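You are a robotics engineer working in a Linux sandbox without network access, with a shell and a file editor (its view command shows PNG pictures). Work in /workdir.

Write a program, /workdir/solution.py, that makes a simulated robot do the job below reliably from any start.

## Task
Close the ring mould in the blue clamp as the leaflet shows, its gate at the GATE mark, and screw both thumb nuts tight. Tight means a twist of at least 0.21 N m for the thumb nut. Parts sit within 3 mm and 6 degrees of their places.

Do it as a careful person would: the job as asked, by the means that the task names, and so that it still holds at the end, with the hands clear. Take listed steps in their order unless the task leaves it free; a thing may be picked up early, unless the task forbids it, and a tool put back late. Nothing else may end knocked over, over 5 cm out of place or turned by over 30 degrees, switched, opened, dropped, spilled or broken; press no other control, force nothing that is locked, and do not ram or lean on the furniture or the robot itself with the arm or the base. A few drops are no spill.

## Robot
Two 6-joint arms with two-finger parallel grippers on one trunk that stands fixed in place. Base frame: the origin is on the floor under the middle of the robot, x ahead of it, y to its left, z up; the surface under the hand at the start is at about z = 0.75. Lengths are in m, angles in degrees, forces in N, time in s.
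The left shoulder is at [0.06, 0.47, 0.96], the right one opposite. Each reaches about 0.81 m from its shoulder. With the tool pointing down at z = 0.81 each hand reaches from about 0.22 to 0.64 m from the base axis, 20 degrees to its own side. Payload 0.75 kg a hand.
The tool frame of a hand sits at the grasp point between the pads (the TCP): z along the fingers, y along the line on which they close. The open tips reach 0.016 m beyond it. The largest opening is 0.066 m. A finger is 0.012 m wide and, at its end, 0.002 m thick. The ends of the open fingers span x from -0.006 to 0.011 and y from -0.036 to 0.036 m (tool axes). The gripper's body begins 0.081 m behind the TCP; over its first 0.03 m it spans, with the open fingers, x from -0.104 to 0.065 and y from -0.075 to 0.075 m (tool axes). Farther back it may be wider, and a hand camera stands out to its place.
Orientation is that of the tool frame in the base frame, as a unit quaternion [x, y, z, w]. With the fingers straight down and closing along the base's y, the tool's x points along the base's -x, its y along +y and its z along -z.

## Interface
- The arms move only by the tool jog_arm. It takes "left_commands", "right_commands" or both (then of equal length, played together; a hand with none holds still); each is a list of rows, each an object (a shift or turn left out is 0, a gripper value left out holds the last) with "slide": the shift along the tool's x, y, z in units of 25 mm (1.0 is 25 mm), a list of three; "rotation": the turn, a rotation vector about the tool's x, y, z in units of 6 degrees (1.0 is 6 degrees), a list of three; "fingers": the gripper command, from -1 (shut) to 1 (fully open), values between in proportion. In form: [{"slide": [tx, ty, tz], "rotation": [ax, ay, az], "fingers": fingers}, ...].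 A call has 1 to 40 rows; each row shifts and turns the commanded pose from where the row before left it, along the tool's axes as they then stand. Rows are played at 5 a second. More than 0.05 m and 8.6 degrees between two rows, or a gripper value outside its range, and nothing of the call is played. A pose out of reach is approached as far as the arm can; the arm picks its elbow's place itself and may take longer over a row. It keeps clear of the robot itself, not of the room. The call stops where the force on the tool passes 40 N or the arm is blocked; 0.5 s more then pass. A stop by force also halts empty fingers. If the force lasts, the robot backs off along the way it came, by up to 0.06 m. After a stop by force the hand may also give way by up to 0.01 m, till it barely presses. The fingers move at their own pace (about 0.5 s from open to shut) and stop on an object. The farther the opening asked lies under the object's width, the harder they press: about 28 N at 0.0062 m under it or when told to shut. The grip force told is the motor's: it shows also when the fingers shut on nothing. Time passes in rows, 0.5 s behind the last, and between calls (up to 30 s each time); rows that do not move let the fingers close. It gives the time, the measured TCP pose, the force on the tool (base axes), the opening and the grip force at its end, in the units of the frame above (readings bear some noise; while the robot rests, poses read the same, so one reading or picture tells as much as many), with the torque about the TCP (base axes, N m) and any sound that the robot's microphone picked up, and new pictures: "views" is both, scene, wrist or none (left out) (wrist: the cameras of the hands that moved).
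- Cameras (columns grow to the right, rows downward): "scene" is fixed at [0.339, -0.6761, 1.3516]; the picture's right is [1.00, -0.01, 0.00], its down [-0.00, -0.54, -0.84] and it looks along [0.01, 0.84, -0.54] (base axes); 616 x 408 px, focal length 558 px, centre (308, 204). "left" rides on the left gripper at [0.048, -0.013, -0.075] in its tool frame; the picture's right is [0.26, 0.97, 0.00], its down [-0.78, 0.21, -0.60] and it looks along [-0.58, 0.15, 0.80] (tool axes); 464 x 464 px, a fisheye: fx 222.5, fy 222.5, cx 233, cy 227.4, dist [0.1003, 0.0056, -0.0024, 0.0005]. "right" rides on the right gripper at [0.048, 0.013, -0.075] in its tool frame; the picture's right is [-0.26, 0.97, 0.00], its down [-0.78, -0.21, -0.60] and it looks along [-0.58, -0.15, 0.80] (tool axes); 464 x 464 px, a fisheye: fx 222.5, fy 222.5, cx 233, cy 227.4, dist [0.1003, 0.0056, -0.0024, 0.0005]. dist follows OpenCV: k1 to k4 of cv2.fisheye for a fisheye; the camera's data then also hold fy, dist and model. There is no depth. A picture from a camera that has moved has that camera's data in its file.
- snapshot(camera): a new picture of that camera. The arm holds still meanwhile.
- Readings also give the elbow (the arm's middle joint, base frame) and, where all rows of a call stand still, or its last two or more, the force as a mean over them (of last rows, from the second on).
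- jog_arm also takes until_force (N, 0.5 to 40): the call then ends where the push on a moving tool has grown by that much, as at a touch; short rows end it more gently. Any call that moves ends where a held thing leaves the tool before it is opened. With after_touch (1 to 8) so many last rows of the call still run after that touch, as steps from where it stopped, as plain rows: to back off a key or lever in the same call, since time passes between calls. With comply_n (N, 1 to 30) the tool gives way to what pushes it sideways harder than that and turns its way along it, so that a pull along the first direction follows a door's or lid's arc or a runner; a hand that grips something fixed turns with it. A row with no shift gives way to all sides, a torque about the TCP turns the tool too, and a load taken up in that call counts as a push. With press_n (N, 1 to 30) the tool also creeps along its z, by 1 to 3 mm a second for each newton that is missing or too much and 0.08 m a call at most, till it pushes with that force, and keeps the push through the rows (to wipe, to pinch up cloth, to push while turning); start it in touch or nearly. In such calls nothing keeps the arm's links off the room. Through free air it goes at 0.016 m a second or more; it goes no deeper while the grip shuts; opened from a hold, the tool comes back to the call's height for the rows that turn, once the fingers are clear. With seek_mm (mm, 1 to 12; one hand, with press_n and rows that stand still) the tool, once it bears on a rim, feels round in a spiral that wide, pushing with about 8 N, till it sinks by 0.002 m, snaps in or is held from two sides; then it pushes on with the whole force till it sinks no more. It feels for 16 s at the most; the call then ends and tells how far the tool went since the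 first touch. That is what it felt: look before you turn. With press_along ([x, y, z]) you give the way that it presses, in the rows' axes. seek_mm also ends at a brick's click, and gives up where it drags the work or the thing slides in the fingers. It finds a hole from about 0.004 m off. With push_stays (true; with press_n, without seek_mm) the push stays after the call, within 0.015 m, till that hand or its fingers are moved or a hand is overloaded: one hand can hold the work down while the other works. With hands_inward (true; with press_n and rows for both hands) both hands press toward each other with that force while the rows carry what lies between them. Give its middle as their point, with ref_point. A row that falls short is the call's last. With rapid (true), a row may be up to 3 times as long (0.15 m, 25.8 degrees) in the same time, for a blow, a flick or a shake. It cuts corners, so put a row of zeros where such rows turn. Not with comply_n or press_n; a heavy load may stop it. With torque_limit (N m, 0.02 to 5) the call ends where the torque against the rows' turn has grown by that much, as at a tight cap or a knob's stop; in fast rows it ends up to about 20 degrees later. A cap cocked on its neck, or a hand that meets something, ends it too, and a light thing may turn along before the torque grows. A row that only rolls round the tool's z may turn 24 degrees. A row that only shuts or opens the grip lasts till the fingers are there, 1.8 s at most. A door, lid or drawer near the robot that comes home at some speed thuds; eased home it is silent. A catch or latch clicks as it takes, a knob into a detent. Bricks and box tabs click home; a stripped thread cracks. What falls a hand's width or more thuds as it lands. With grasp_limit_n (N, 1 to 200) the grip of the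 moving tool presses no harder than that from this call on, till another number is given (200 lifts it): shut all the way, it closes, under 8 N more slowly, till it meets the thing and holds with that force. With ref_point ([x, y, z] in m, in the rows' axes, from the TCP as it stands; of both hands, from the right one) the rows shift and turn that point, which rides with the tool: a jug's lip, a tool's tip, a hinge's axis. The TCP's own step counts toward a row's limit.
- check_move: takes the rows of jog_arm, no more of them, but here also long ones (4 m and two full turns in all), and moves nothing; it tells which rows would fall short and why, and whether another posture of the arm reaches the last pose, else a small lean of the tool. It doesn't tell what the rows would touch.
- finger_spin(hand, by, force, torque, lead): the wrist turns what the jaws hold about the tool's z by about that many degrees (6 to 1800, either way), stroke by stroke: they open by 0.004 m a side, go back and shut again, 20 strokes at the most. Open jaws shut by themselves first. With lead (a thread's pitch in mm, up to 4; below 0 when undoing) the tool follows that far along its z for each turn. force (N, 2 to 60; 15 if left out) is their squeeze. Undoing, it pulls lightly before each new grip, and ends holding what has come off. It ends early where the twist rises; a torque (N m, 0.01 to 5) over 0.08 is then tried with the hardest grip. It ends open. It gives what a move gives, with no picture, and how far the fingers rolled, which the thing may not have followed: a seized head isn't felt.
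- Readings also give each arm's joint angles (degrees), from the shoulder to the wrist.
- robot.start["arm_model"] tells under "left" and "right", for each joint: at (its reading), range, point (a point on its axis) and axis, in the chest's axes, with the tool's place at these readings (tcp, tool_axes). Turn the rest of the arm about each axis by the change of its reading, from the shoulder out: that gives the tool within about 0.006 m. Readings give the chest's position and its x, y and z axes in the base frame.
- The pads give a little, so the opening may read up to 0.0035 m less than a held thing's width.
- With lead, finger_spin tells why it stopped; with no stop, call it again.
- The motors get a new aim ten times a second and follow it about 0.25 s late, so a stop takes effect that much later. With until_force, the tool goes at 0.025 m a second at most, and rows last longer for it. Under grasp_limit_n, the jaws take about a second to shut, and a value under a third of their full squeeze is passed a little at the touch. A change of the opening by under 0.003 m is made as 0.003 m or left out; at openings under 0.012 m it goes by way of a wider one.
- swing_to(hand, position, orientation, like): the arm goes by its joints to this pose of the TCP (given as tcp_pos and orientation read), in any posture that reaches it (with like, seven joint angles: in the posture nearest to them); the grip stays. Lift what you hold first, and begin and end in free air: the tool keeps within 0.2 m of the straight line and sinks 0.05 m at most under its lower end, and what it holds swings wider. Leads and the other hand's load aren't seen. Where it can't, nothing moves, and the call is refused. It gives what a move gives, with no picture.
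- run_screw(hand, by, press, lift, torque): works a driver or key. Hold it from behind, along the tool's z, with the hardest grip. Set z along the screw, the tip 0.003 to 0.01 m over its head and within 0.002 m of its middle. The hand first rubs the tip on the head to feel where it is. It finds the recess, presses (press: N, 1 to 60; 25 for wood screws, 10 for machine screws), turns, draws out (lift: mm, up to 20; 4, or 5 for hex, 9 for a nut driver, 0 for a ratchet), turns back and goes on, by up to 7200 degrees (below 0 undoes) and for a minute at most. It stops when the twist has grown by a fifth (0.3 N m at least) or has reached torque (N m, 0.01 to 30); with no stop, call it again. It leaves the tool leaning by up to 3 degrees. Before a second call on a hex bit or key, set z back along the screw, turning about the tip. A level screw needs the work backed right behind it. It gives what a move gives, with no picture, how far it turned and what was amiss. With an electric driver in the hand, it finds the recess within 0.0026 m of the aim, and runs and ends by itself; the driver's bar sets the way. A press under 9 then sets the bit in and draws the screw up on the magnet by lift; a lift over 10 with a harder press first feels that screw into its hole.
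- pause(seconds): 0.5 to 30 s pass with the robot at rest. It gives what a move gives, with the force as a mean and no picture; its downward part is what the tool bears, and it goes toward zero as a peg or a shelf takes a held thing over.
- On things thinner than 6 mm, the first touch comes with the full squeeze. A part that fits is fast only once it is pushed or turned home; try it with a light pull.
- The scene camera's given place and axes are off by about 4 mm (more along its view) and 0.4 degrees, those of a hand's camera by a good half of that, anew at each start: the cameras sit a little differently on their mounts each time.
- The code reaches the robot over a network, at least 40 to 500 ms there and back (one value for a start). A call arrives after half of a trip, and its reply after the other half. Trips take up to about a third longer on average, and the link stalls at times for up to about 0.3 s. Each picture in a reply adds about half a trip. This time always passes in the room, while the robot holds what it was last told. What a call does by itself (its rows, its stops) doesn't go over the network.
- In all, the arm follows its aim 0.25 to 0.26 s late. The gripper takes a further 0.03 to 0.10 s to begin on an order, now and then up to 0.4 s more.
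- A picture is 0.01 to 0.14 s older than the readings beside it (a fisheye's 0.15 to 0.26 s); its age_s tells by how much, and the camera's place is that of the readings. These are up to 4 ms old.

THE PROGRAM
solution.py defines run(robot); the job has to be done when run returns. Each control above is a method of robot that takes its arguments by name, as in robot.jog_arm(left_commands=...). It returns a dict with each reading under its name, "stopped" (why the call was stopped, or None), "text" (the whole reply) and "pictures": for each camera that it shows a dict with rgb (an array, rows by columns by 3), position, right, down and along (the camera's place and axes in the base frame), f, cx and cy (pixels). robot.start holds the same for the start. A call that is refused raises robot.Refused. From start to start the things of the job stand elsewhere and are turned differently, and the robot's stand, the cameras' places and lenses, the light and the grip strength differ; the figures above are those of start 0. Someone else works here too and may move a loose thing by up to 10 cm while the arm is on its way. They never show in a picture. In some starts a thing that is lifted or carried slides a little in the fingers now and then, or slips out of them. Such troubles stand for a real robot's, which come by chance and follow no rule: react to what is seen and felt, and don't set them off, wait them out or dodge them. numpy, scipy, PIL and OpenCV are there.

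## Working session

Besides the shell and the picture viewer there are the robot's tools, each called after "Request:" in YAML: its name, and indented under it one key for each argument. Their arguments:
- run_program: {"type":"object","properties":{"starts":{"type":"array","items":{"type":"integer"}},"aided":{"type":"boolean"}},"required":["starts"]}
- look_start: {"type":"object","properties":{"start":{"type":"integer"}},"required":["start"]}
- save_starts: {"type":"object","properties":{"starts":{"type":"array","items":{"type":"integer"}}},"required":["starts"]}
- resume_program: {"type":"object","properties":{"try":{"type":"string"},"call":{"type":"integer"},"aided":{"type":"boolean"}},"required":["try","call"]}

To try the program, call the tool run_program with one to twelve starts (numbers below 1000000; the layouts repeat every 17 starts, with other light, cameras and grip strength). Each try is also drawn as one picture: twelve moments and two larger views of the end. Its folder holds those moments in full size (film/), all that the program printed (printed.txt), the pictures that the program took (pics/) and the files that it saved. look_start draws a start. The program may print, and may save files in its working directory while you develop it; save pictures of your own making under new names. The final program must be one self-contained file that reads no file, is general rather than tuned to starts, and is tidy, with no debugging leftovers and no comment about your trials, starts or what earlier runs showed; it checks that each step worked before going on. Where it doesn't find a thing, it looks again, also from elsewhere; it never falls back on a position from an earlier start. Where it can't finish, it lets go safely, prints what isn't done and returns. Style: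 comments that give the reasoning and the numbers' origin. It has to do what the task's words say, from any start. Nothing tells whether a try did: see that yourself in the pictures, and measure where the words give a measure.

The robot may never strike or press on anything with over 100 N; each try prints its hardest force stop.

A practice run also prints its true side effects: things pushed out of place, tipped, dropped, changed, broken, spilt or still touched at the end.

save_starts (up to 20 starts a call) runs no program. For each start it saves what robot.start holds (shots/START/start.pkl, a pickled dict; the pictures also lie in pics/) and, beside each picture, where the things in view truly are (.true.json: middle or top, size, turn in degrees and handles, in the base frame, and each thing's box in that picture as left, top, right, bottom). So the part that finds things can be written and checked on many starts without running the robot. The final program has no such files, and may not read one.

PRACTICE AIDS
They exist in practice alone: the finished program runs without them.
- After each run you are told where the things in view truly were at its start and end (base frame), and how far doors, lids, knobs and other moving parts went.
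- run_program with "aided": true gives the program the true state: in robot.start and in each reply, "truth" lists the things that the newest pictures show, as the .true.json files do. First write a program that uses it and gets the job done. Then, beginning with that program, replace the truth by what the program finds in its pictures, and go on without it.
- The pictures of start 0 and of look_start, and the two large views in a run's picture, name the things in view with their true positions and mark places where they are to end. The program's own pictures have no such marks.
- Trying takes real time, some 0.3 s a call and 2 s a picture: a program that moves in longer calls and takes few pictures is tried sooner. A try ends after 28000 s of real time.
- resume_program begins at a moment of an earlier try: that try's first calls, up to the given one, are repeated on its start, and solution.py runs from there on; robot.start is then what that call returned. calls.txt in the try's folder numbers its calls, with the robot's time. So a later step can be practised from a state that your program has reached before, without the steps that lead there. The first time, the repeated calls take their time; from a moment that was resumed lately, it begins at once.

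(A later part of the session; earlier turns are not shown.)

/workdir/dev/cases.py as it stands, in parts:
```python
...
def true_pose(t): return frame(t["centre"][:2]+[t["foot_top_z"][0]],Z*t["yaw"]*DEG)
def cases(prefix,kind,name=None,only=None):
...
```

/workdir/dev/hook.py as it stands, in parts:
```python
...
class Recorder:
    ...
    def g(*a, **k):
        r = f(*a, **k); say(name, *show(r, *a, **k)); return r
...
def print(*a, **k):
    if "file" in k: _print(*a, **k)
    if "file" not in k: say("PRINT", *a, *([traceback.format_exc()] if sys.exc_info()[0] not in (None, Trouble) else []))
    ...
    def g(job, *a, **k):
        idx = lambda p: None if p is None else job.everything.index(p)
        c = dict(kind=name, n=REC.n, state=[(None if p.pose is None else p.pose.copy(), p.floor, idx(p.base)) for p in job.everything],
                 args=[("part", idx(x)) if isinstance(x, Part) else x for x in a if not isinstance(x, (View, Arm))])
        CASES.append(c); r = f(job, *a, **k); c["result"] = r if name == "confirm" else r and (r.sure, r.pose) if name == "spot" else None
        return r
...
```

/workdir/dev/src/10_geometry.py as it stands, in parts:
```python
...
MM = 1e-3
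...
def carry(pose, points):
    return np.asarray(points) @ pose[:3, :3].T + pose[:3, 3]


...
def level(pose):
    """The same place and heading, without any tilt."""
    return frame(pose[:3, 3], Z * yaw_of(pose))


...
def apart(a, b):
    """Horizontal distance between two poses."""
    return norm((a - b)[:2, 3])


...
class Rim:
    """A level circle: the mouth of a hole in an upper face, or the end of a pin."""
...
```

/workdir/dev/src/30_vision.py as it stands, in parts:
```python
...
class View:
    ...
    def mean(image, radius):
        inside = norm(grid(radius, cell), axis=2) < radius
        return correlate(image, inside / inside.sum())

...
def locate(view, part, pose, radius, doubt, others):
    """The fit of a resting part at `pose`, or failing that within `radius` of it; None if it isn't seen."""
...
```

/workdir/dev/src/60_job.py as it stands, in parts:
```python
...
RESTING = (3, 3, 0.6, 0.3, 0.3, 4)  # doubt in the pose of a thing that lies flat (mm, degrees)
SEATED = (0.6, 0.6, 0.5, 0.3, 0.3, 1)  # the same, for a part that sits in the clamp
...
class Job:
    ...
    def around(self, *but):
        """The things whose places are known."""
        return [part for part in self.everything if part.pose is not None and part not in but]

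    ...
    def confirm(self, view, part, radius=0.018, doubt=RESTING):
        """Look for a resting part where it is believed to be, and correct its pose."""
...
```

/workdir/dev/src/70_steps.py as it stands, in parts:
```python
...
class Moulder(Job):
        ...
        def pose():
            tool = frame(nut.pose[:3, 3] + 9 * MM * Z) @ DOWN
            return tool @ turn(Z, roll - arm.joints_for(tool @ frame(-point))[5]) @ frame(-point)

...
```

```bash
cd /workdir; awk -F'[][]' '$2>=318 && $2<=364' runs/043_start39/dev.log | cut -c1-170; cat dev/tr.py
```

```text
[319] line l err [ 1.55  0.53  3.34  0.03 -0.63 -0.2 ] F None bias [-0.17  0.16 -0.33  0.66  0.02 -0.33]
[320]   fit brass core share 0.85 match 0.92 score 0.74 [-0.73  0.    0.33  0.41  0.49 -0.01]
[320]   fit clamp share 0.68 match 1.00 score 0.94 [ 0.32  0.75  0.19  0.19 -0.23  0.17]
[320]   fit pink half share 0.73 match 0.94 score 0.89 [ 0.37 -0.11  0.44  0.11 -0.24 -0.07]
[321] line l err [ 0.66 -0.63  1.91 -0.18 -0.04 -0.01] F None bias [-0.15  0.12 -0.42  0.61  0.09 -0.27]
[322] line l err [ 1.01 -1.11  1.6  -0.35 -0.36 -0.  ] F None bias [-0.15  0.05 -0.41  0.6  -0.03 -0.26]
[323] line l err [-0.08 -0.15  0.33 -0.14 -0.   -0.  ] F None bias [-0.15  0.02 -0.32  0.56 -0.06 -0.24]
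[323] settle True [-0.08 -0.22  0.32]
[324]   fit brass core share 0.85 match 0.92 score 0.78 [-0.13 -0.    0.32 -0.01 -0.08 -0.  ]
[324]   fit clamp share 0.69 match 0.99 score 0.94 [ 0.33  0.05  0.46  0.22 -0.24 -0.04]
[324]   fit pink half share 0.73 match 0.94 score 0.90 [-0.03 -0.    0.75  0.11 -0.29  0.03]
[325] line l err [-0.2  -0.07  0.98 -0.04 -0.18 -0.04] F None bias [-0.21 -0.06 -0.25  0.59 -0.12 -0.26]
[325] settle True [-0.11 -0.08  0.97]
[326] line l err [ 0.14  1.34 -0.73  0.18  0.05 -0.04] F [0. 0. 0.] bias [-0.21 -0.06 -0.25  0.59 -0.12 -0.26]
[327] line l err [-0.13  1.23 -2.72  0.46 -0.   -0.16] F [0. 0. 0.] bias [-0.21 -0.06 -0.25  0.59 -0.12 -0.26]
[328] line l err [ 0.1   0.88 -2.62  0.22 -0.05 -0.16] F [-0. -0. -2.] bias [-0.21 -0.06 -0.25  0.59 -0.12 -0.26]
[328] sink left 8.02
[329] line l err [ 0.78 -0.99  1.49 -0.25 -0.05  0.02] F None bias [-0.21 -0.08 -0.34  0.53 -0.09 -0.2 ]
[330]   fit brass core share 0.85 match 0.96 score 0.80 [ 0.55  0.07 -0.12  0.42 -1.71  0.02]
[330]   fit clamp share 0.68 match 0.99 score 0.94 [-0.13  0.04  0.47  0.26 -0.21  0.01]
[330]   fit pink half share 0.72 match 0.95 score 0.91 [-0.98 -0.24  0.68  0.06 -0.2  -0.05]
[331] line l err [ 1.59  2.2  -0.15  0.31  0.13 -0.04] F None bias [-0.11 -0.01 -0.45  0.6   0.08 -0.12]
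[332] line l err [-0.44  0.86 -0.59  0.12  0.15 -0.05] F None bias [-0.09 -0.11 -0.41  0.6   0.1  -0.09]
[333] line l err [-0.72  1.12 -1.19  0.18  0.19 -0.04] F None bias [-0.09 -0.15 -0.41  0.6   0.12 -0.06]
[334] line l err [ 0.97 -0.43 -1.25 -0.17 -0.35 -0.03] F None bias [-0.1  -0.2  -0.4   0.64 -0.1  -0.07]
[335] line l err [-0.65  0.99 -0.92  0.25  0.2  -0.04] F None bias [-0.1  -0.24 -0.4   0.67 -0.03 -0.04]
[336] line l err [-0.65  0.89 -0.82  0.25  0.2  -0.04] F None bias [-0.11 -0.24 -0.45  0.69  0.05 -0.03]
[337] line l err [ 0.47  0.31 -1.13  0.07  0.01 -0.04] F None bias [-0.11 -0.24 -0.55  0.71  0.03 -0.01]
[338] line l err [ 0.13  0.52 -1.11  0.05  0.05 -0.04] F None bias [-0.1  -0.24 -0.55  0.71  0.    0.02]
[338] settle True [ 0.11  0.55 -1.11]
[339] line l err [-1.31  1.3  -1.7   0.34  0.2  -0.05] F [0. 0. 0.] bias [-0.1  -0.24 -0.55  0.71  0.    0.02]
[340] line l err [ 0.9  -0.45 -0.55 -0.15 -0.21  0.32] F [0. 0. 0.] bias [-0.1  -0.24 -0.55  0.71  0.    0.02]
[341] line l err [-1.18  1.16 -2.76  0.29  0.34  0.3 ] F [0. 0. 0.] bias [-0.1  -0.24 -0.55  0.71  0.    0.02]
[342] line l err [-0.17  0.59 -1.23  0.08  0.05  0.05] F [-0. -0. -2.] bias [-0.1  -0.24 -0.55  0.71  0.    0.02]
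[343] line l err [-0.15  0.49 -3.11  0.09  0.07  0.05] F [0. 0. 0.] bias [-0.1  -0.24 -0.55  0.71  0.    0.02]
[344] line l err [-0.05 -0.11 -2.2   0.08  0.07  0.05] F [-0. -0. -2.] bias [-0.1  -0.24 -0.55  0.71  0.    0.02]
[345] line l err [ 0.02 -0.17 -2.89  0.01  0.13  0.04] F [0. 0. 0.] bias [-0.1  -0.24 -0.55  0.71  0.    0.02]
[346] line l err [ 1.47 -1.39  0.37 -0.28 -0.39  0.04] F [-0. -0. -2.] bias [-0.1  -0.24 -0.55  0.71  0.    0.02]
[347] line l err [ 1.44 -1.26 -1.18 -0.36 -0.31  0.03] F [0. 0. 0.] bias [-0.1  -0.24 -0.55  0.71  0.    0.02]
[348] line l err [ 1.1  -0.96 -2.68 -0.23 -0.28  0.03] F [0. 0. 0.] bias [-0.1  -0.24 -0.55  0.71  0.    0.02]
[349] line l err [ 0.77 -0.77 -1.76 -0.21 -0.07  0.02] F [-0. -0. -2.] bias [-0.1  -0.24 -0.55  0.71  0.    0.02]
[350] line l err [ 0.67 -0.76 -2.91 -0.23 -0.07  0.02] F [0. 0. 0.] bias [-0.1  -0.24 -0.55  0.71  0.    0.02]
[351] line l err [ 0.37 -0.56 -2.61 -0.23 -0.07  0.02] F [-0. -0. -2.] bias [-0.1  -0.24 -0.55  0.71  0.    0.02]
[351] sink left -0.37
[353] fingers 24.0 -> 24.4
[354] line l err [-0.91  0.63 -1.03 -0.02  0.1   0.15] F None bias [-0.1  -0.29 -0.36  0.66 -0.11  0.01]
[355]   fit clamp share 0.73 match 0.98 score 0.93 [-0.06  0.18  0.43  0.19 -0.26  0.04]
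[355]   fit search brass core 0.73
[355]   fit brass core share 1.00 match 0.64 score 0.43 [ 0.57  0.72  0.27  1.07  0.31 -0.  ]
[355]   fit search brass core 0.73
[355]   fit brass core share 1.00 match 0.62 score 0.49 [-0.66  0.39 -0.15 -0.28 -0.35 -0.  ]
[356] line l err [-0.39  0.54 -1.95  0.15 -0.07  0.13] F None bias [-0.1  -0.27 -0.2   0.74 -0.27 -0.08]
[358] line l err [ 0.69 -0.34  1.55 -0.09 -0.03  0.22] F None bias [-0.12  0.03 -0.48  0.92 -0.04 -0.64]
[359]   fit clamp share 0.78 match 1.00 score 0.94 [ 0.11 -0.63  0.05  0.05 -0.23  0.01]
[359]   fit search brass core 0.76
[359]   fit brass core share 1.00 match 0.49 score 0.38 [0.85 0.35 0.27 1.06 0.09 0.01]
[359]   fit search brass core 0.76
[359]   fit brass core share 1.00 match 0.71 score 0.50 [-0.66  0.68 -0.13 -0.31 -0.34  0.  ]
[360] line l err [ 0.34 -0.03 -0.68  0.13  0.11 -0.08] F None bias [-0.12  0.11 -0.56  0.93  0.03 -0.61]
[362] line l err [ 0.63 -1.05 -2.18  0.07 -0.15  0.17] F None bias [-0.24 -0.22 -0.17  0.63 -0.03 -0.25]
[363]   fit clamp share 0.84 match 1.00 score 0.95 [-0.15  0.18  0.15  0.15 -0.09 -0.12]
[363]   fit search brass core 0.81
[363]   fit brass core share 1.00 match 0.63 score 0.43 [-0.26  0.2   0.3  -0.86  0.2  -0.  ]
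[363]   fit search brass core 0.81
[363]   fit brass core share 1.00 match 0.66 score 0.54 [-1.2  -0.38 -0.19 -0.03 -1.17  0.01]
[363] seated brass core False
[363] PRINT Trouble: the brass core isn't seen in its place
"""truth and readings by call: tr.py RUN FIRST LAST NAME [side]"""
import sys,pickle,glob,numpy as np
d=sorted(glob.glob(f'/workdir/runs/{sys.argv[1]}*'))[-1];s,log,f=pickle.load(open(d+'/rec.pkl','rb'));base=pickle.load(open(d+'/looks.pkl','rb'))[0]
for n in range(int(sys.argv[2]),int(sys.argv[3])+1):
    name,k,r=log[n-1-base];side='right' if 'right_commands' in k else 'left'
    print(n,f"{r['t']:.0f}",side[0],len(k.get(side+'_commands',[])),(np.array(r[side+'_tcp_pos'])*1e3).round().astype(int),round(r[side+'_opening']*1e3,1),np.round(r[side+'_ft_force']).astype(int),*[f"{(np.array(t['centre'])*1e3).round().astype(int)}y{t['yaw']:.0f}t{t['tilt']}" for t in r.get('truth') or [] if sys.argv[4] in t['name']],r.get('sound') or '')
```

```bash
cd /workdir; python3 dev/tr.py 043_start44 366 378 plate; python3 dev/tr.py 043_start44 398 406 plate;  python3 dev/tr.py 043_start44 430 440 plate; python3 dev/tr.py 043_start44 460 470 plate; grep -E "^\[(36[0-9]|37[0-7])\]" runs/043_start44/dev.log | cut -c1-150 | tail -22
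```

```text
366 698 l 2 [379 -47 816] 65.9 [0 0 2] [380 -49 754]y-91t0 [627 -76 756]y-78t0 
367 699 l 1 [379 -47 815] 65.9 [-1 -1  1] [380 -49 754]y-91t0 [627 -76 756]y-78t0 
368 700 l 4 [379 -42 784] 65.9 [0 0 2] [380 -49 754]y-91t0 [627 -76 756]y-78t0 
369 701 l 1 [379 -42 784] 65.9 [ 0 -1  1] [380 -49 754]y-91t0 [627 -76 756]y-78t0 
370 703 l 2 [379 -41 771] 65.9 [-1  2  1] [380 -49 754]y-91t0 [627 -76 756]y-78t0 
371 704 l 2 [379 -41 769] 65.9 [-4  5  0] [380 -49 754]y-91t0 [627 -76 756]y-78t0 
372 705 l 2 [380 -41 769] 65.9 [-3  3 -1] [380 -49 754]y-91t0 [627 -76 756]y-78t0 
373 706 l 2 [380 -42 770] 65.9 [-1  3 -1] [380 -49 754]y-91t0 [627 -76 756]y-78t0 
374 707 l 1 [382 -43 770] 65.9 [ 1 -2  0] [380 -49 754]y-91t0 [627 -76 756]y-78t0 
375 708 l 2 [381 -43 771] 47.3 [-1  2  0] [381 -48 754]y-91t0 [627 -76 756]y-78t0 
376 710 l 7 [380 -42 789] 47.3 [-1  0 -3] [380 -48 773]y-92t0 [627 -76 756]y-78t0 
377 712 l 10 [381 -44 853] 0.0 [ 0  0 -2] [380 -48 754]y-93t0 [627 -76 756]y-78t0 
378 713 l 1 [380 -44 853] 0.0 [ 2 -3 -2] [380 -48 754]y-93t0 [627 -76 756]y-78t0 
398 768 l 4 [380 -42 784] 65.9 [ 0 -1  1] [380 -48 754]y-93t0 [627 -76 756]y-78t0 
399 769 l 1 [380 -41 784] 65.9 [ 1 -1  1] [380 -48 754]y-93t0 [627 -76 756]y-78t0 
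400 770 l 2 [380 -42 774] 65.9 [ 0 -1  1] [380 -48 754]y-93t0 [627 -76 756]y-78t0 
401 771 l 2 [380 -42 770] 65.9 [ 2 -2  1] [380 -48 754]y-93t0 [627 -76 756]y-78t0 
402 772 l 1 [381 -42 770] 65.9 [ 2 -5 -1] [380 -48 754]y-93t0 [627 -76 756]y-78t0 
403 774 l 2 [380 -42 770] 47.3 [0 0 0] [380 -47 754]y-93t0 [627 -76 756]y-78t0 
404 776 l 7 [380 -40 788] 47.3 [ 2 -3 -3] [380 -46 773]y-93t1 [627 -76 756]y-78t0 
405 778 l 10 [379 -39 855] 37.2 [-1  0 -2] [378 -42 754]y-95t0 [627 -76 756]y-78t0 
406 779 l 1 [379 -39 856] 0.0 [-1  2  0] [378 -42 754]y-95t0 [627 -76 756]y-78t0 
430 838 l 2 [378 -36 785] 65.9 [ 3 -4  0] [378 -42 754]y-95t0 [627 -76 756]y-78t0 
431 839 l 1 [378 -36 784] 65.9 [ 1 -3  1] [378 -42 754]y-95t0 [627 -76 756]y-78t0 
432 841 l 2 [378 -36 776] 65.9 [0 0 2] [378 -42 754]y-95t0 [627 -76 756]y-78t0 
433 842 l 2 [378 -37 771] 65.9 [ 1 -2  1] [378 -42 754]y-95t0 [627 -76 756]y-78t0 
434 843 l 2 [378 -35 771] 65.9 [-4  5  1] [378 -42 754]y-95t0 [627 -76 756]y-78t0 
435 844 l 1 [378 -34 772] 65.9 [-4  5  0] [378 -42 754]y-95t0 [627 -76 756]y-78t0 
436 845 l 2 [379 -36 773] 47.3 [ 0 -2  0] [379 -43 754]y-95t0 [627 -76 756]y-78t0 
437 847 l 7 [378 -35 793] 47.3 [ 1 -1 -3] [378 -42 775]y-95t0 [627 -76 756]y-78t0 
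438 850 l 10 [377 -33 867] 47.3 [ 0  0 -4] [377 -41 848]y-95t1 [627 -76 756]y-78t0 
439 853 l 40 [386 -21 865] 0.0 [-2  3 -1] [383 -32 754]y-110t0 [627 -76 756]y-78t0 
440 854 l 1 [385 -21 866] 0.0 [-1  3 -2] [383 -32 754]y-110t0 [627 -76 756]y-78t0 
460 903 r 18 [ 299 -355  956] 54.1 [2 2 1] [383 -32 754]y-110t0 
461 907 l 21 [383 -25 857] 10.1 [-5  8  0] [383 -32 754]y-110t0 [627 -76 756]y-78t0 
462 909 l 5 [384 -27 819] 10.1 [ 1 -2  1] [383 -32 754]y-110t0 [627 -76 756]y-78t0 
463 911 l 2 [383 -26 817] 65.9 [-3  3  1] [383 -32 754]y-110t0 [627 -76 756]y-78t0 
464 912 l 1 [383 -26 817] 65.9 [-2  3  1] [383 -32 754]y-110t0 [627 -76 756]y-78t0 
465 914 l 5 [384 -26 784] 65.9 [ 0 -2  2] [383 -32 754]y-110t0 [627 -76 756]y-78t0 
466 914 l 1 [384 -26 784] 65.9 [ 1 -1  2] [383 -32 754]y-110t0 [627 -76 756]y-78t0 
467 916 l 2 [384 -25 771] 65.9 [-2  1  2] [383 -32 754]y-110t0 [627 -76 756]y-78t0 
468 917 l 2 [385 -26 771] 65.9 [ 1 -3  1] [383 -32 754]y-110t0 [627 -76 756]y-78t0 
469 918 l 1 [384 -26 771] 65.9 [-2  2 -1] [383 -32 754]y-110t0 [627 -76 756]y-78t0 
470 919 l 2 [384 -26 772] 47.3 [-2  3  0] [383 -31 755]y-110t0 [627 -76 756]y-78t0 
[360] fingers 54.0 -> 54.1
[361] line r err [-2.35 -1.75 -3.17 -0.48  0.72 -0.1 ] F None bias [ 0.21 -0.35  0.41  1.45 -0.24 -1.19]
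[361] take pressure plate left cost 3.1 lean 10 [ -56.05   73.42   32.49   -7.27   66.54 -144.42]
[362] line r err [-0.1  -0.1   0.05 -0.   -0.   -0.  ] F None bias [ 0.21 -0.34  0.41  1.45 -0.24 -1.2 ]
[365] line l err [ 0.58 -0.28  1.81 -0.45 -0.05 -0.34] F None bias [-0.01 -0.61  0.26 -0.48  0.33  0.09]
[366] fingers 66.0 -> 65.9
[367]   fit pressure plate share 1.00 match 1.00 score 0.91 [ 5.61  0.52  1.32 -0.27 -0.23 -0.9 ]
[368] line l err [ 1.13  0.48  0.03 -0.21 -0.23 -0.23] F None bias [ 0.05 -0.72  0.5  -0.48  0.07  0.29]
[368] settle True [1.17 0.43 0.05]
[369]   fit pressure plate share 1.00 match 1.00 score 0.86 [ 0.05  0.24  1.48 -0.43 -0.19  0.02]
[370] line l err [ 0.69 -0.82  1.71 -0.32 -0.19  0.07] F None bias [ 0.06 -0.8   0.42 -0.49 -0.04  0.29]
[370] settle True [ 0.74 -0.91  1.74]
[371] line l err [ 1.28 -0.75  1.04 -0.26 -0.51  0.09] F None bias [-0.01 -0.93  0.44 -0.38 -0.25  0.24]
[372] line l err [ 0.23 -0.95  0.72 -0.24 -0.04  0.2 ] F None bias [-0.03 -0.86  0.34 -0.41 -0.3   0.18]
[373] line l err [-0.17 -0.33  0.1  -0.12  0.13  0.19] F None bias [-0.03 -0.74  0.28 -0.47 -0.31  0.14]
[373] settle True [-0.18 -0.36  0.12]
[375] fingers 0.0 -> 47.3
[376] line l err [ 0.75 -0.92  6.63 -0.25 -0.22  0.14] F None bias [-0.03 -0.97  0.19 -0.43 -0.14  0.04]
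[377] STOP jog_arm stopped in row 8 (left hand): the held thing left the tool; the commanded pose is now the measured one False
[377] PRINT Trouble: the pressure plate has left the fingers
```

```bash
cd /workdir; grep -H "left the fingers" runs/0[2-4]*/dev.log | grep PRINT | sed -E 's/runs\///; s/\/dev.log//; s/PRINT Trouble: the//; s/has left the fingers//' | tr '\n' ';'; echo; grep -H "Trouble" runs/03[57]*/dev.log runs/043*/dev.log | grep PRINT | sed -E 's/.*Trouble: //' | cut -c1-60 | sort | uniq -c | sort -rn
```

```text
034_start18:[283]  pressure plate ;035_start19:[417]  thumb nut ;035_start21:[543]  pressure plate ;035_start22:[548]  thumb nut ;037_start25:[158]  pink half ;037_start31:[288]  pressure plate ;037_start32:[642]  yellow half ;037_start34:[306]  pressure plate ;039_start27:[325]  pressure plate ;043_start40:[274]  pressure plate ;043_start44:[377]  pressure plate ;043_start44:[405]  pressure plate ;043_start44:[439]  pressure plate ;
     12 the locating pin isn't where it was seen
     12 not found: locating pin
     10 the clamp isn't where it was seen
      9 the yellow half doesn't go in
      7 the pressure plate has left the fingers
      5 there is no way to take the pressure plate to its place
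      3 the spacer isn't where it was seen
      3 the fingers aren't closed on the locating pin
      3 not found: brass core
      2 the thumb nut has left the fingers
      2 the locating pin isn't seen in its place
      2 the brass core isn't where it was seen
      1 the yellow half isn't where it was seen
      1 the yellow half has left the fingers
      1 the pink half has left the fingers
      1 the left hand's views of the clamp don't agree
      1 the left arm doesn't get to where it is needed
      1 the fingers aren't closed on the pressure plate
      1 the fingers aren't closed on the pink half
      1 the brass core isn't seen in its place
      1 the brass core can't be put in as it is held
      1 not found: clamp
```

```bash
cd /workdir; python3 dev/tr.py 043_start40 270 276 plate; python3 dev/tr.py 043_start40 303 316 plate; grep -E "^\[(29[5-9]|30[0-9]|31[0-3])\]" runs/043_start40/dev.log | grep -v "line" | cut -c1-150 | tail -22; grep -E "^\[([0-9]|1[0-9]|20)\]" runs/043_start37/dev.log | grep -v "line" | cut -c1-150 | tail -28
```

```text
270 554 l 1 [273 131 770] 65.9 [-1  2  0] [278 138 754]y-89t0 [525 -60 756]y-96t0 
271 555 l 2 [273 131 770] 47.5 [-2  2  0] [278 138 754]y-89t0 [525 -60 756]y-96t0 
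272 557 l 7 [272 130 794] 47.5 [ 1 -1 -4] [278 137 779]y-89t0 [525 -60 756]y-96t0 
273 560 l 10 [270 128 866] 47.5 [ 0  1 -4] [277 136 851]y-89t0 [525 -60 756]y-96t0 
274 562 l 9 [402 181 867] 0.0 [-3  2  0] [366 164 761]y-58t17 [525 -60 756]y-96t0 
275 563 l 1 [403 180 865] 0.0 [ 3 -2 -1] [366 164 761]y-58t17 [525 -60 756]y-96t0 
276 564 l 2 [403 179 865] 10.1 [ 4 -2  0] [366 164 761]y-58t17 [525 -60 756]y-96t0 
303 649 l 2 [375 139 819] 10.1 [ 0 -1  3] [366 164 761]y-58t17 [525 -60 756]y-96t0 
304 650 l 2 [373 140 816] 65.9 [-2  3  1] [366 164 761]y-58t17 [525 -60 756]y-96t0 
305 651 l 1 [373 140 816] 65.9 [-2  4  1] [366 164 761]y-58t17 [525 -60 756]y-96t0 
306 654 l 5 [376 137 784] 65.9 [-4  4  2] [366 164 761]y-58t17 [525 -60 756]y-96t0 
307 654 l 1 [376 137 784] 65.9 [-4  4  0] [366 164 761]y-58t17 [525 -60 756]y-96t0 
308 656 l 2 [375 136 775] 65.9 [ 1 -1  2] [366 164 761]y-58t17 [525 -60 756]y-96t0 
309 657 l 2 [376 135 773] 65.9 [ 1 -1  2] [366 164 761]y-58t17 [525 -60 756]y-96t0 
310 658 l 2 [375 138 770] 65.9 [-4  4  2] [366 164 761]y-58t17 [525 -60 756]y-96t0 
311 659 l 2 [375 137 772] 65.9 [-1  0 -3] [366 164 761]y-58t17 [525 -60 756]y-96t0 
312 660 l 1 [376 136 772] 65.9 [ 0  0 -1] [366 164 761]y-58t17 [525 -60 756]y-96t0 
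313 662 l 2 [377 135 776] 0.0 [-2  1  1] [354 160 754]y-65t0 [525 -60 756]y-96t0 
314 663 l 1 [378 135 776] 0.0 [ 0 -1  0] [354 160 754]y-65t0 [525 -60 756]y-96t0 
315 664 l 2 [378 135 776] 10.1 [1 0 0] [354 160 754]y-65t0 [525 -60 756]y-96t0 
316 667 l 11 [377 135 858] 10.1 [ 1  0 -2] [354 160 754]y-65t0 [525 -60 756]y-96t0 
[295]   fit pressure plate share 1.00 match 0.72 score 0.55 [-0.26 -2.5  -0.2  -0.02 -0.05  1.13]
[295] spot pressure plate False like 0.74 share 1.00 match 0.72 score 0.55 [362.29 169.02 761.8    0.04  -0.05 121.13]
[297]   fit pressure plate share 0.97 match 0.81 score 0.73 [ 2.13  0.1   1.53 -0.1  -0.11  1.19]
[297]   fit pressure plate share 0.82 match 0.72 score 0.60 [-0.11 -0.41  1.16 -0.07 -0.15  1.14]
[297]   fit pressure plate share 0.69 match 0.67 score 0.49 [ 1.08 -0.82  0.84 -0.05 -0.13  1.13]
[297]   fit pressure plate share 0.95 match 0.55 score 0.55 [-1.68  0.43 -3.03  0.04 -0.24  1.2 ]
[297]   fit pressure plate share 0.82 match 0.70 score 0.42 [-0.23  0.18  0.39 -0.02 -0.    1.  ]
[297]   fit pressure plate share 0.68 match 0.63 score 0.32 [ 0.29  1.46  0.3  -0.02 -0.04 -1.91]
[297] spot pressure plate True like 0.77 share 0.97 match 0.81 score 0.73 [361.14 168.82 751.53   0.05  -0.17 121.19]
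[301] take pressure plate left cost 7.0 lean 20 [-47.53  59.3   62.66   2.17  75.93  12.23]
[304] fingers 66.0 -> 65.9
[305]   fit pressure plate share 1.00 match 0.80 score 0.69 [ 2.25  0.06  4.13  0.13  0.26 -0.08]
[305]   fit search pressure plate 0.71
[305]   fit pressure plate share 1.00 match 0.80 score 0.69 [-4.64 -0.26  4.17  0.1   0.34 -0.08]
[306] settle True [-1.29 -0.7  -0.45]
[307]   fit pressure plate share 0.96 match 0.80 score 0.67 [-0.28  0.43  5.65  0.22  0.05 -0.11]
[307]   fit search pressure plate 0.61
[307]   fit pressure plate share 1.00 match 0.78 score 0.66 [-1.52 -0.25  5.6   0.27  0.08 -0.12]
[308] settle True [-0.06  0.25 -0.34]
[311] settle True [ 0.29 -0.29  0.  ]
[313] fingers 0.0 -> 0.0
[313] PRINT Trouble: the fingers aren't closed on the pressure plate
[5]   fit clamp share 1.00 match 1.00 score 0.98 [-0.33 -2.06 -4.25  4.72  1.94 -1.25]
[5] spot clamp True like 0.63 share 1.00 match 1.00 score 0.98 [473.36 159.13 745.75  -5.29   1.74 -82.19]
[7] fingers 66.0 -> 65.9
[10] fingers 40.0 -> 40.0
[13] fingers 14.0 -> 14.0
[16] fingers 66.0 -> 65.5
[19] fingers 26.0 -> 25.6
[20]   fit clamp share 1.00 match 1.00 score 0.97 [-0.03  0.68  2.23 -4.85 -1.94 -0.47]
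[20] solve 1 0.39 [-0.    0.16  0.02  4.77 -2.29 -0.22]
[20]   fit clamp share 1.00 match 0.99 score 0.86 [-0.05  0.94 -0.02 -0.05 -0.32 -0.42]
[20] solve 2 1.64 [-0.    0.24 -0.33  4.28 -1.47 -0.19]
[20]   fit clamp share 1.00 match 0.99 score 0.81 [ 0.13  1.62 -1.07  0.    0.13  0.01]
[20] solve 3 1.58 [-0.    0.11 -0.1   4.47 -1.85 -0.6 ]
[20]   fit clamp share 1.00 match 0.94 score 0.67 [ 4.13  0.   -0.58  0.21  1.93  0.12]
[20] solve 4 3.50 [-0.    0.1  -0.07  4.48 -2.05 -1.28]
[20]   fit clamp share 1.00 match 1.00 score 0.92 [ 0.33  0.62  1.04  0.16 -0.59 -0.26]
[20] solve 5 3.39 [-0.    0.19 -0.2   4.47 -1.99 -1.21]
[20]   fit clamp share 1.00 match 1.00 score 0.97 [-1.18 -0.24  0.77 -0.23 -0.19  0.1 ]
[20] solve 5 3.39 [ 0.    0.18 -0.19  4.47 -2.   -1.22]
[20]   fit clamp share 1.00 match 0.99 score 0.86 [ 0.19 -0.73  0.38 -0.23 -0.79 -0.22]
[20] solve 5 3.38 [ 0.    0.18 -0.19  4.47 -2.   -1.23]
[20]   fit clamp share 1.00 match 1.00 score 0.81 [-0.69 -0.1  -0.03  0.01 -0.52 -0.18]
[20] solve 5 3.37 [-0.    0.19 -0.21  4.47 -2.   -1.25]
[20]   fit clamp share 1.00 match 0.94 score 0.67 [ 0.57  0.26 -0.43  0.11  1.78  0.13]
[20] solve 5 3.35 [ 0.    0.19 -0.2   4.47 -2.   -1.25]
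[20]   fit clamp share 1.00 match 1.00 score 0.92 [ 0.06  0.41  0.89  0.16 -0.56 -0.22]
[20] solve 5 3.34 [ 0.    0.18 -0.2   4.47 -2.   -1.24]
[20] PRINT Trouble: the left hand's views of the clamp don't agree
```

```bash
cd /workdir; grep -E "^\[(72[3-9]|73[0-7])\]" runs/043_start42/dev.log | cut -c1-150; python3 dev/tr.py 043_start42 726 737 "thumb" | cut -c1-150; cat dev/ed.py dev/rp.py | head -50
```

```text
[724] fingers 0.0 -> 26.9
[725] line l err [-0.23  0.51  3.21 -0.19  0.11  0.02] F None bias [-0.37 -0.11  0.05 -0.03 -0.29 -0.14]
[726] line l err [ 0.49  0.48  2.14  0.02 -0.03  0.09] F None bias [-0.37 -0.24 -0.02  0.01 -0.09 -0.22]
[728] line l err [ 0.51  0.09  3.23 -0.31 -0.4  -0.19] F None bias [-0.07 -1.    1.43  0.29 -1.21 -0.13]
[729]   fit thumb nut share 0.81 match 0.92 score 0.77 [ 0.47 -0.17  0.29 -0.38 -1.88 -0.  ]
[729]   fit clamp share 0.97 match 0.87 score 0.80 [-0.6  -2.86  0.99  0.15  0.19 -0.05]
[730] line l err [-2.86 -0.92 -0.59  0.45  0.2  -0.23] F None bias [-0.2  -0.89  1.28  0.33 -0.97 -0.17]
[731] line l err [-2.05  0.39 -1.01  0.01  0.39 -0.21] F None bias [-0.22 -0.96  1.48  0.22 -1.02 -0.09]
[732] line l err [ 0.3  -1.11  2.1  -0.1  -0.17 -0.11] F None bias [-0.24 -0.96  1.29  0.25 -0.91 -0.08]
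[733] line l err [-0.63  1.09 -1.63  0.29  0.09 -0.21] F None bias [-0.25 -0.84  1.41  0.29 -0.93 -0.02]
[734] line l err [ 0.58 -1.39  1.9  -0.25 -0.15 -0.11] F None bias [-0.25 -0.84  1.22  0.28 -0.87  0.02]
[735] line l err [ 0.35 -0.47  1.52 -0.18 -0.15  0.04] F None bias [-0.23 -0.84  1.21  0.28 -0.89 -0.  ]
[736] line l err [-0.22  0.09 -1.85  0.05  0.06  0.05] F None bias [-0.23 -0.65  1.27  0.27 -0.96 -0.02]
[737] line l err [ 1.25 -1.93  6.7  -0.34 -0.29  0.04] F None bias [-0.23 -0.82  0.81  0.29 -0.65 -0.05]
[737] PRINT Trouble: the left arm doesn't get to where it is needed
726 1208 l 10 [277  -6 871] 26.9 [ 0  0 -3] [407 122 829]y-149t0 [278   3 854]y-38t0 
727 1210 l 6 [388   2 875] 26.9 [-5  8 -1] [407 122 829]y-149t0 [386  10 857]y-19t1 
728 1211 l 2 [390   5 868] 26.9 [ 4 -6 -2] [407 122 829]y-149t0 [389  13 850]y-18t1 
729 1212 l 1 [390   6 868] 26.9 [ 3 -6 -2] [407 122 829]y-149t0 [389  13 850]y-18t1 
730 1213 l 2 [391   7 862] 26.9 [-4  7 -1] [407 122 829]y-149t0 [389  15 844]y-18t2 
731 1214 l 2 [390   6 862] 26.9 [0 2 2] [407 122 829]y-149t0 [388  14 844]y-18t2 
732 1216 l 2 [388   7 859] 26.9 [ 2 -2  0] [407 122 829]y-149t0 [386  15 841]y-18t3 
733 1217 l 2 [389   5 862] 26.9 [ 4 -3 -1] [407 122 829]y-149t0 [387  13 845]y-18t2 
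734 1218 l 2 [388   7 859] 26.9 [0 0 0] [407 122 829]y-149t0 [386  16 842]y-18t3 
735 1219 l 2 [388   6 859] 26.9 [-1  2 -2] [407 122 829]y-149t0 [386  15 842]y-18t2 
736 1220 l 2 [389   6 863] 26.9 [-2  4 -2] [407 122 829]y-149t0 [386  14 845]y-18t2 
737 1221 l 2 [387   8 854] 26.9 [ 2 -4  1] [407 122 829]y-149t0 [385  16 837]y-18t3 
def sub(f,a,b):
    f='/workdir/dev/src/'+f;s=open(f).read();assert s.count(a)==1,(f,a,s.count(a));open(f,'w').write(s.replace(a,b))
def cut(f,a,b,new):
    f='/workdir/dev/src/'+f;s=open(f).read();assert s.count(a)==1,(a,s.count(a));i=s.index(a);j=s.index(b,i) if b else len(s);open(f,'w').write(s[:i]+new+s[j:])
G,P,V,A,PL,J,S='10_geometry.py 20_parts.py 30_vision.py 40_arm.py 50_plan.py 60_job.py 70_steps.py'.split()
"""offline helpers: load the current sources, replay a recorded run, draw fits"""
import sys,glob,pickle,os,cv2,numpy as np
sys.path.insert(0,'/workdir/dev')
from mont import mont
np.set_printoptions(precision=2,suppress=True,linewidth=200)
def source(*extra):
    g={'__name__':'sol'}
    for f in sorted(glob.glob('/workdir/dev/src/*.py'))+['/workdir/dev/'+e for e in extra]:
        exec(compile(open(f).read(),f,'exec'),g)
    return g
def rundir(n):
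    return sorted(glob.glob(f'/workdir/runs/{n}*'))[0] if n else max(glob.glob('/workdir/runs/*'),key=os.path.getmtime)
def fat(r):
    r=dict(r)
    if r.get('pictures'): r['pictures']={c:dict(p,rgb=cv2.imdecode(p['rgb'],1)) for c,p in r['pictures'].items()}
    return r
class End(BaseException): pass
class Replay:
    class Refused(Exception): pass
    def __init__(s,n,upto=10**9):
        s.start,s.log,s.fits=pickle.load(open(rundir(n)+'/rec.pkl','rb'));s.i=0;s.upto=upto
    def __getattr__(s,name):
        def call(**k):
            if s.i>=min(len(s.log),s.upto): raise End()
            nm,kk,r=s.log[s.i];s.i+=1
            if nm!=name or set(k)!=set(kk): print('diverged at',s.i,name,list(k),'vs',nm,list(kk));raise End()
            return fat(r)
        return call
def draw(g,view,part,pose,others=(),z=3,half=None,gamma=0.8,im=None):
    o=g['outline'](view,part,pose,others)
    im=cv2.resize((255*(view.picture['rgb'][:,:,::-1]/255)**gamma).astype(np.uint8),None,fx=z,fy=z,interpolation=cv2.INTER_CUBIC)
    if len(o.pixels):
        d,c=g['find_edges'](view,o,2,part.hue);d=np.where(c>.05,abs(d),9).min(1);c=(d<9)*1.
        for u,dd,cc,sh in zip(o.pixels,d,c,o.sharp):
            cv2.circle(im,tuple(int(v) for v in (u+.5)*z),1,(255,0,255) if cc<.06 else (255,128,0) if not sh else (0,255,0) if abs(dd)<.7 else (0,0,255),-1)
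    if half:
        c=(view.project(g['carry'](pose,[0,0,getattr(part,'height',0)/2]))*z).astype(int);c=np.clip(c,half,464*z-half)
        im=im[c[1]-half:c[1]+half,c[0]-half:c[0]+half].copy()
    return im
def replay(n,upto=10**9,extra=('hook.py','exp.py'),keep=lambda n,name:True,z=3,half=None):
    """re-run the program on the recorded replies; gives (globals, [(call,name,image)])"""
    os.makedirs('/tmp/rp',exist_ok=True);os.chdir('/tmp/rp');g=source(*extra);R=Replay(n,upto);out=[];f=g['best_fit']
    def fit(v,p,guesses,doubt,others,*a):
        r=f(v,p,guesses,doubt,others,*a)
        if keep(R.i,p.name):
```

```bash
cd /workdir/dev; cat > d6.py <<'EOF'
from cases import *
def rel_flat(part):
    b=part.base;r=level(inv(b.pose)@part.pose);r[2,3]=part.floor-b.floor;return b.pose@r
R=[];VAR=[(7,19.7),(7,19),(7,18.5),(7.5,19),(7.5,18.5),(6.5,19)]
for d in sorted(glob.glob('/workdir/runs/04[3]*')+glob.glob('/workdir/runs/037*')):
    nm=d.split('/')[-1];takes=[]
    for c in cases(nm,'confirm','locating'):
        if c.args and c.args[0]==0.006 and c.arm.side=='left':
            job,part=c.job,c.part;delta=np.zeros((len(VAR),3));g['PIN_END']=Rim(7,19.7,hole=False)
            p0=part.pose.copy();job.confirm(c.view,part,.006);a=part.pose.copy();part.pose=p0
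            on=part.base is job.parts.board and job.confirm(c.view,part.base)
            for i,v in enumerate(VAR):
                g['PIN_END']=Rim(*v,hole=False)
                flat=level(p0);flat[2,3]=part.floor
                f=locate(c.view,part,rel_flat(part) if on else flat,.006,(3,3,.1,.1,.1,1) if on else RESTING,job.around())
                if f: delta[i]=(f.pose-a)[:3,3]@level(c.arm.tool)[:3,:3]/MM
            takes.append((c.n,delta,on,np.degrees(np.arccos(-c.arm.tool[2,2]))))
    seen=set()
    for c in cases(nm,'feel_grip','locating'):
        job=c.job;t=[k for k in takes if k[0]<c.n]
        if not t or t[-1][0] in seen or c.arm.side!='left' or apart(c.part.pose,job.parts.clamp.pose)>.07: continue
        t=t[-1];seen.add(t[0]);tp=min(c.truth,key=lambda t:norm(t['centre']-c.arm.tool[:3,3]));tk=[t for t in c.all if t['name']=='pink mould half'][0]
        job.confirm(c.view,job.parts.clamp);pink=job.parts.pink;job.confirm(c.view,pink,0,SEATED)
        e=(carry(c.part.pose,[0,0,.01])-carry(pink.pose@inv(true_pose(tk)),tp['centre']))@level(c.arm.tool)[:3,:3]/MM
        R.append([t[3],t[2],*(e+t[1]).ravel()])
R=np.array(R,float);np.save('/tmp/d6.npy',R)
for lab,m in ('board',R[:,1]>0),('table',R[:,1]==0),('lean<15',(R[:,0]<15)&(R[:,1]>0)),('lean>15',(R[:,0]>15)&(R[:,1]>0)):
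    print(lab,m.sum())
    for i,v in enumerate(VAR): print('  ',v,R[m,2+3*i:5+3*i].mean(0),R[m,2+3*i:5+3*i].std(0))
EOF
time python3 d6.py
```

```text
board 34
   (7, 19.7) [ 1.12  0.12 -0.36] [0.57 0.49 0.52]
   (7, 19) [ 0.68  0.02 -0.36] [0.57 0.48 0.52]
   (7, 18.5) [ 1.69  0.47 -0.37] [0.86 0.62 0.52]
   (7.5, 19) [ 0.54  0.2  -0.37] [0.68 0.67 0.52]
   (7.5, 18.5) [ 1.69  0.47 -0.37] [0.86 0.62 0.52]
   (6.5, 19) [ 0.87 -0.04 -0.36] [0.58 0.54 0.52]
table 4
   (7, 19.7) [ 0.53 -0.12 -0.97] [0.32 0.3  0.29]
   (7, 19) [ 0.27 -0.21 -0.96] [0.33 0.31 0.29]
   (7, 18.5) [ 1.26  0.37 -1.02] [0.66 0.18 0.29]
   (7.5, 19) [ 0.08 -0.08 -1.09] [0.34 0.31 0.31]
   (7.5, 18.5) [ 1.26  0.37 -1.02] [0.66 0.18 0.29]
   (6.5, 19) [ 0.5  -0.44 -0.99] [0.35 0.42 0.28]
lean<15 20
   (7, 19.7) [ 1.06  0.16 -0.41] [0.46 0.42 0.57]
   (7, 19) [ 0.75  0.06 -0.41] [0.43 0.41 0.57]
   (7, 18.5) [ 1.64  0.42 -0.42] [0.88 0.59 0.57]
   (7.5, 19) [ 0.6   0.18 -0.42] [0.45 0.51 0.57]
   (7.5, 18.5) [ 1.64  0.42 -0.42] [0.88 0.59 0.57]
   (6.5, 19) [ 0.93 -0.03 -0.41] [0.51 0.42 0.57]
lean>15 14
   (7, 19.7) [ 1.19  0.05 -0.29] [0.69 0.58 0.43]
   (7, 19) [ 0.58 -0.03 -0.29] [0.71 0.57 0.43]
   (7, 18.5) [ 1.77  0.54 -0.3 ] [0.83 0.65 0.43]
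   (7.5, 19) [ 0.45  0.22 -0.29] [0.91 0.84 0.43]
   (7.5, 18.5) [ 1.77  0.54 -0.3 ] [0.83 0.65 0.43]
   (6.5, 19) [ 0.79 -0.06 -0.29] [0.66 0.66 0.43]
real	0m34.366s
user	0m28.100s
sys	0m1.241s
```

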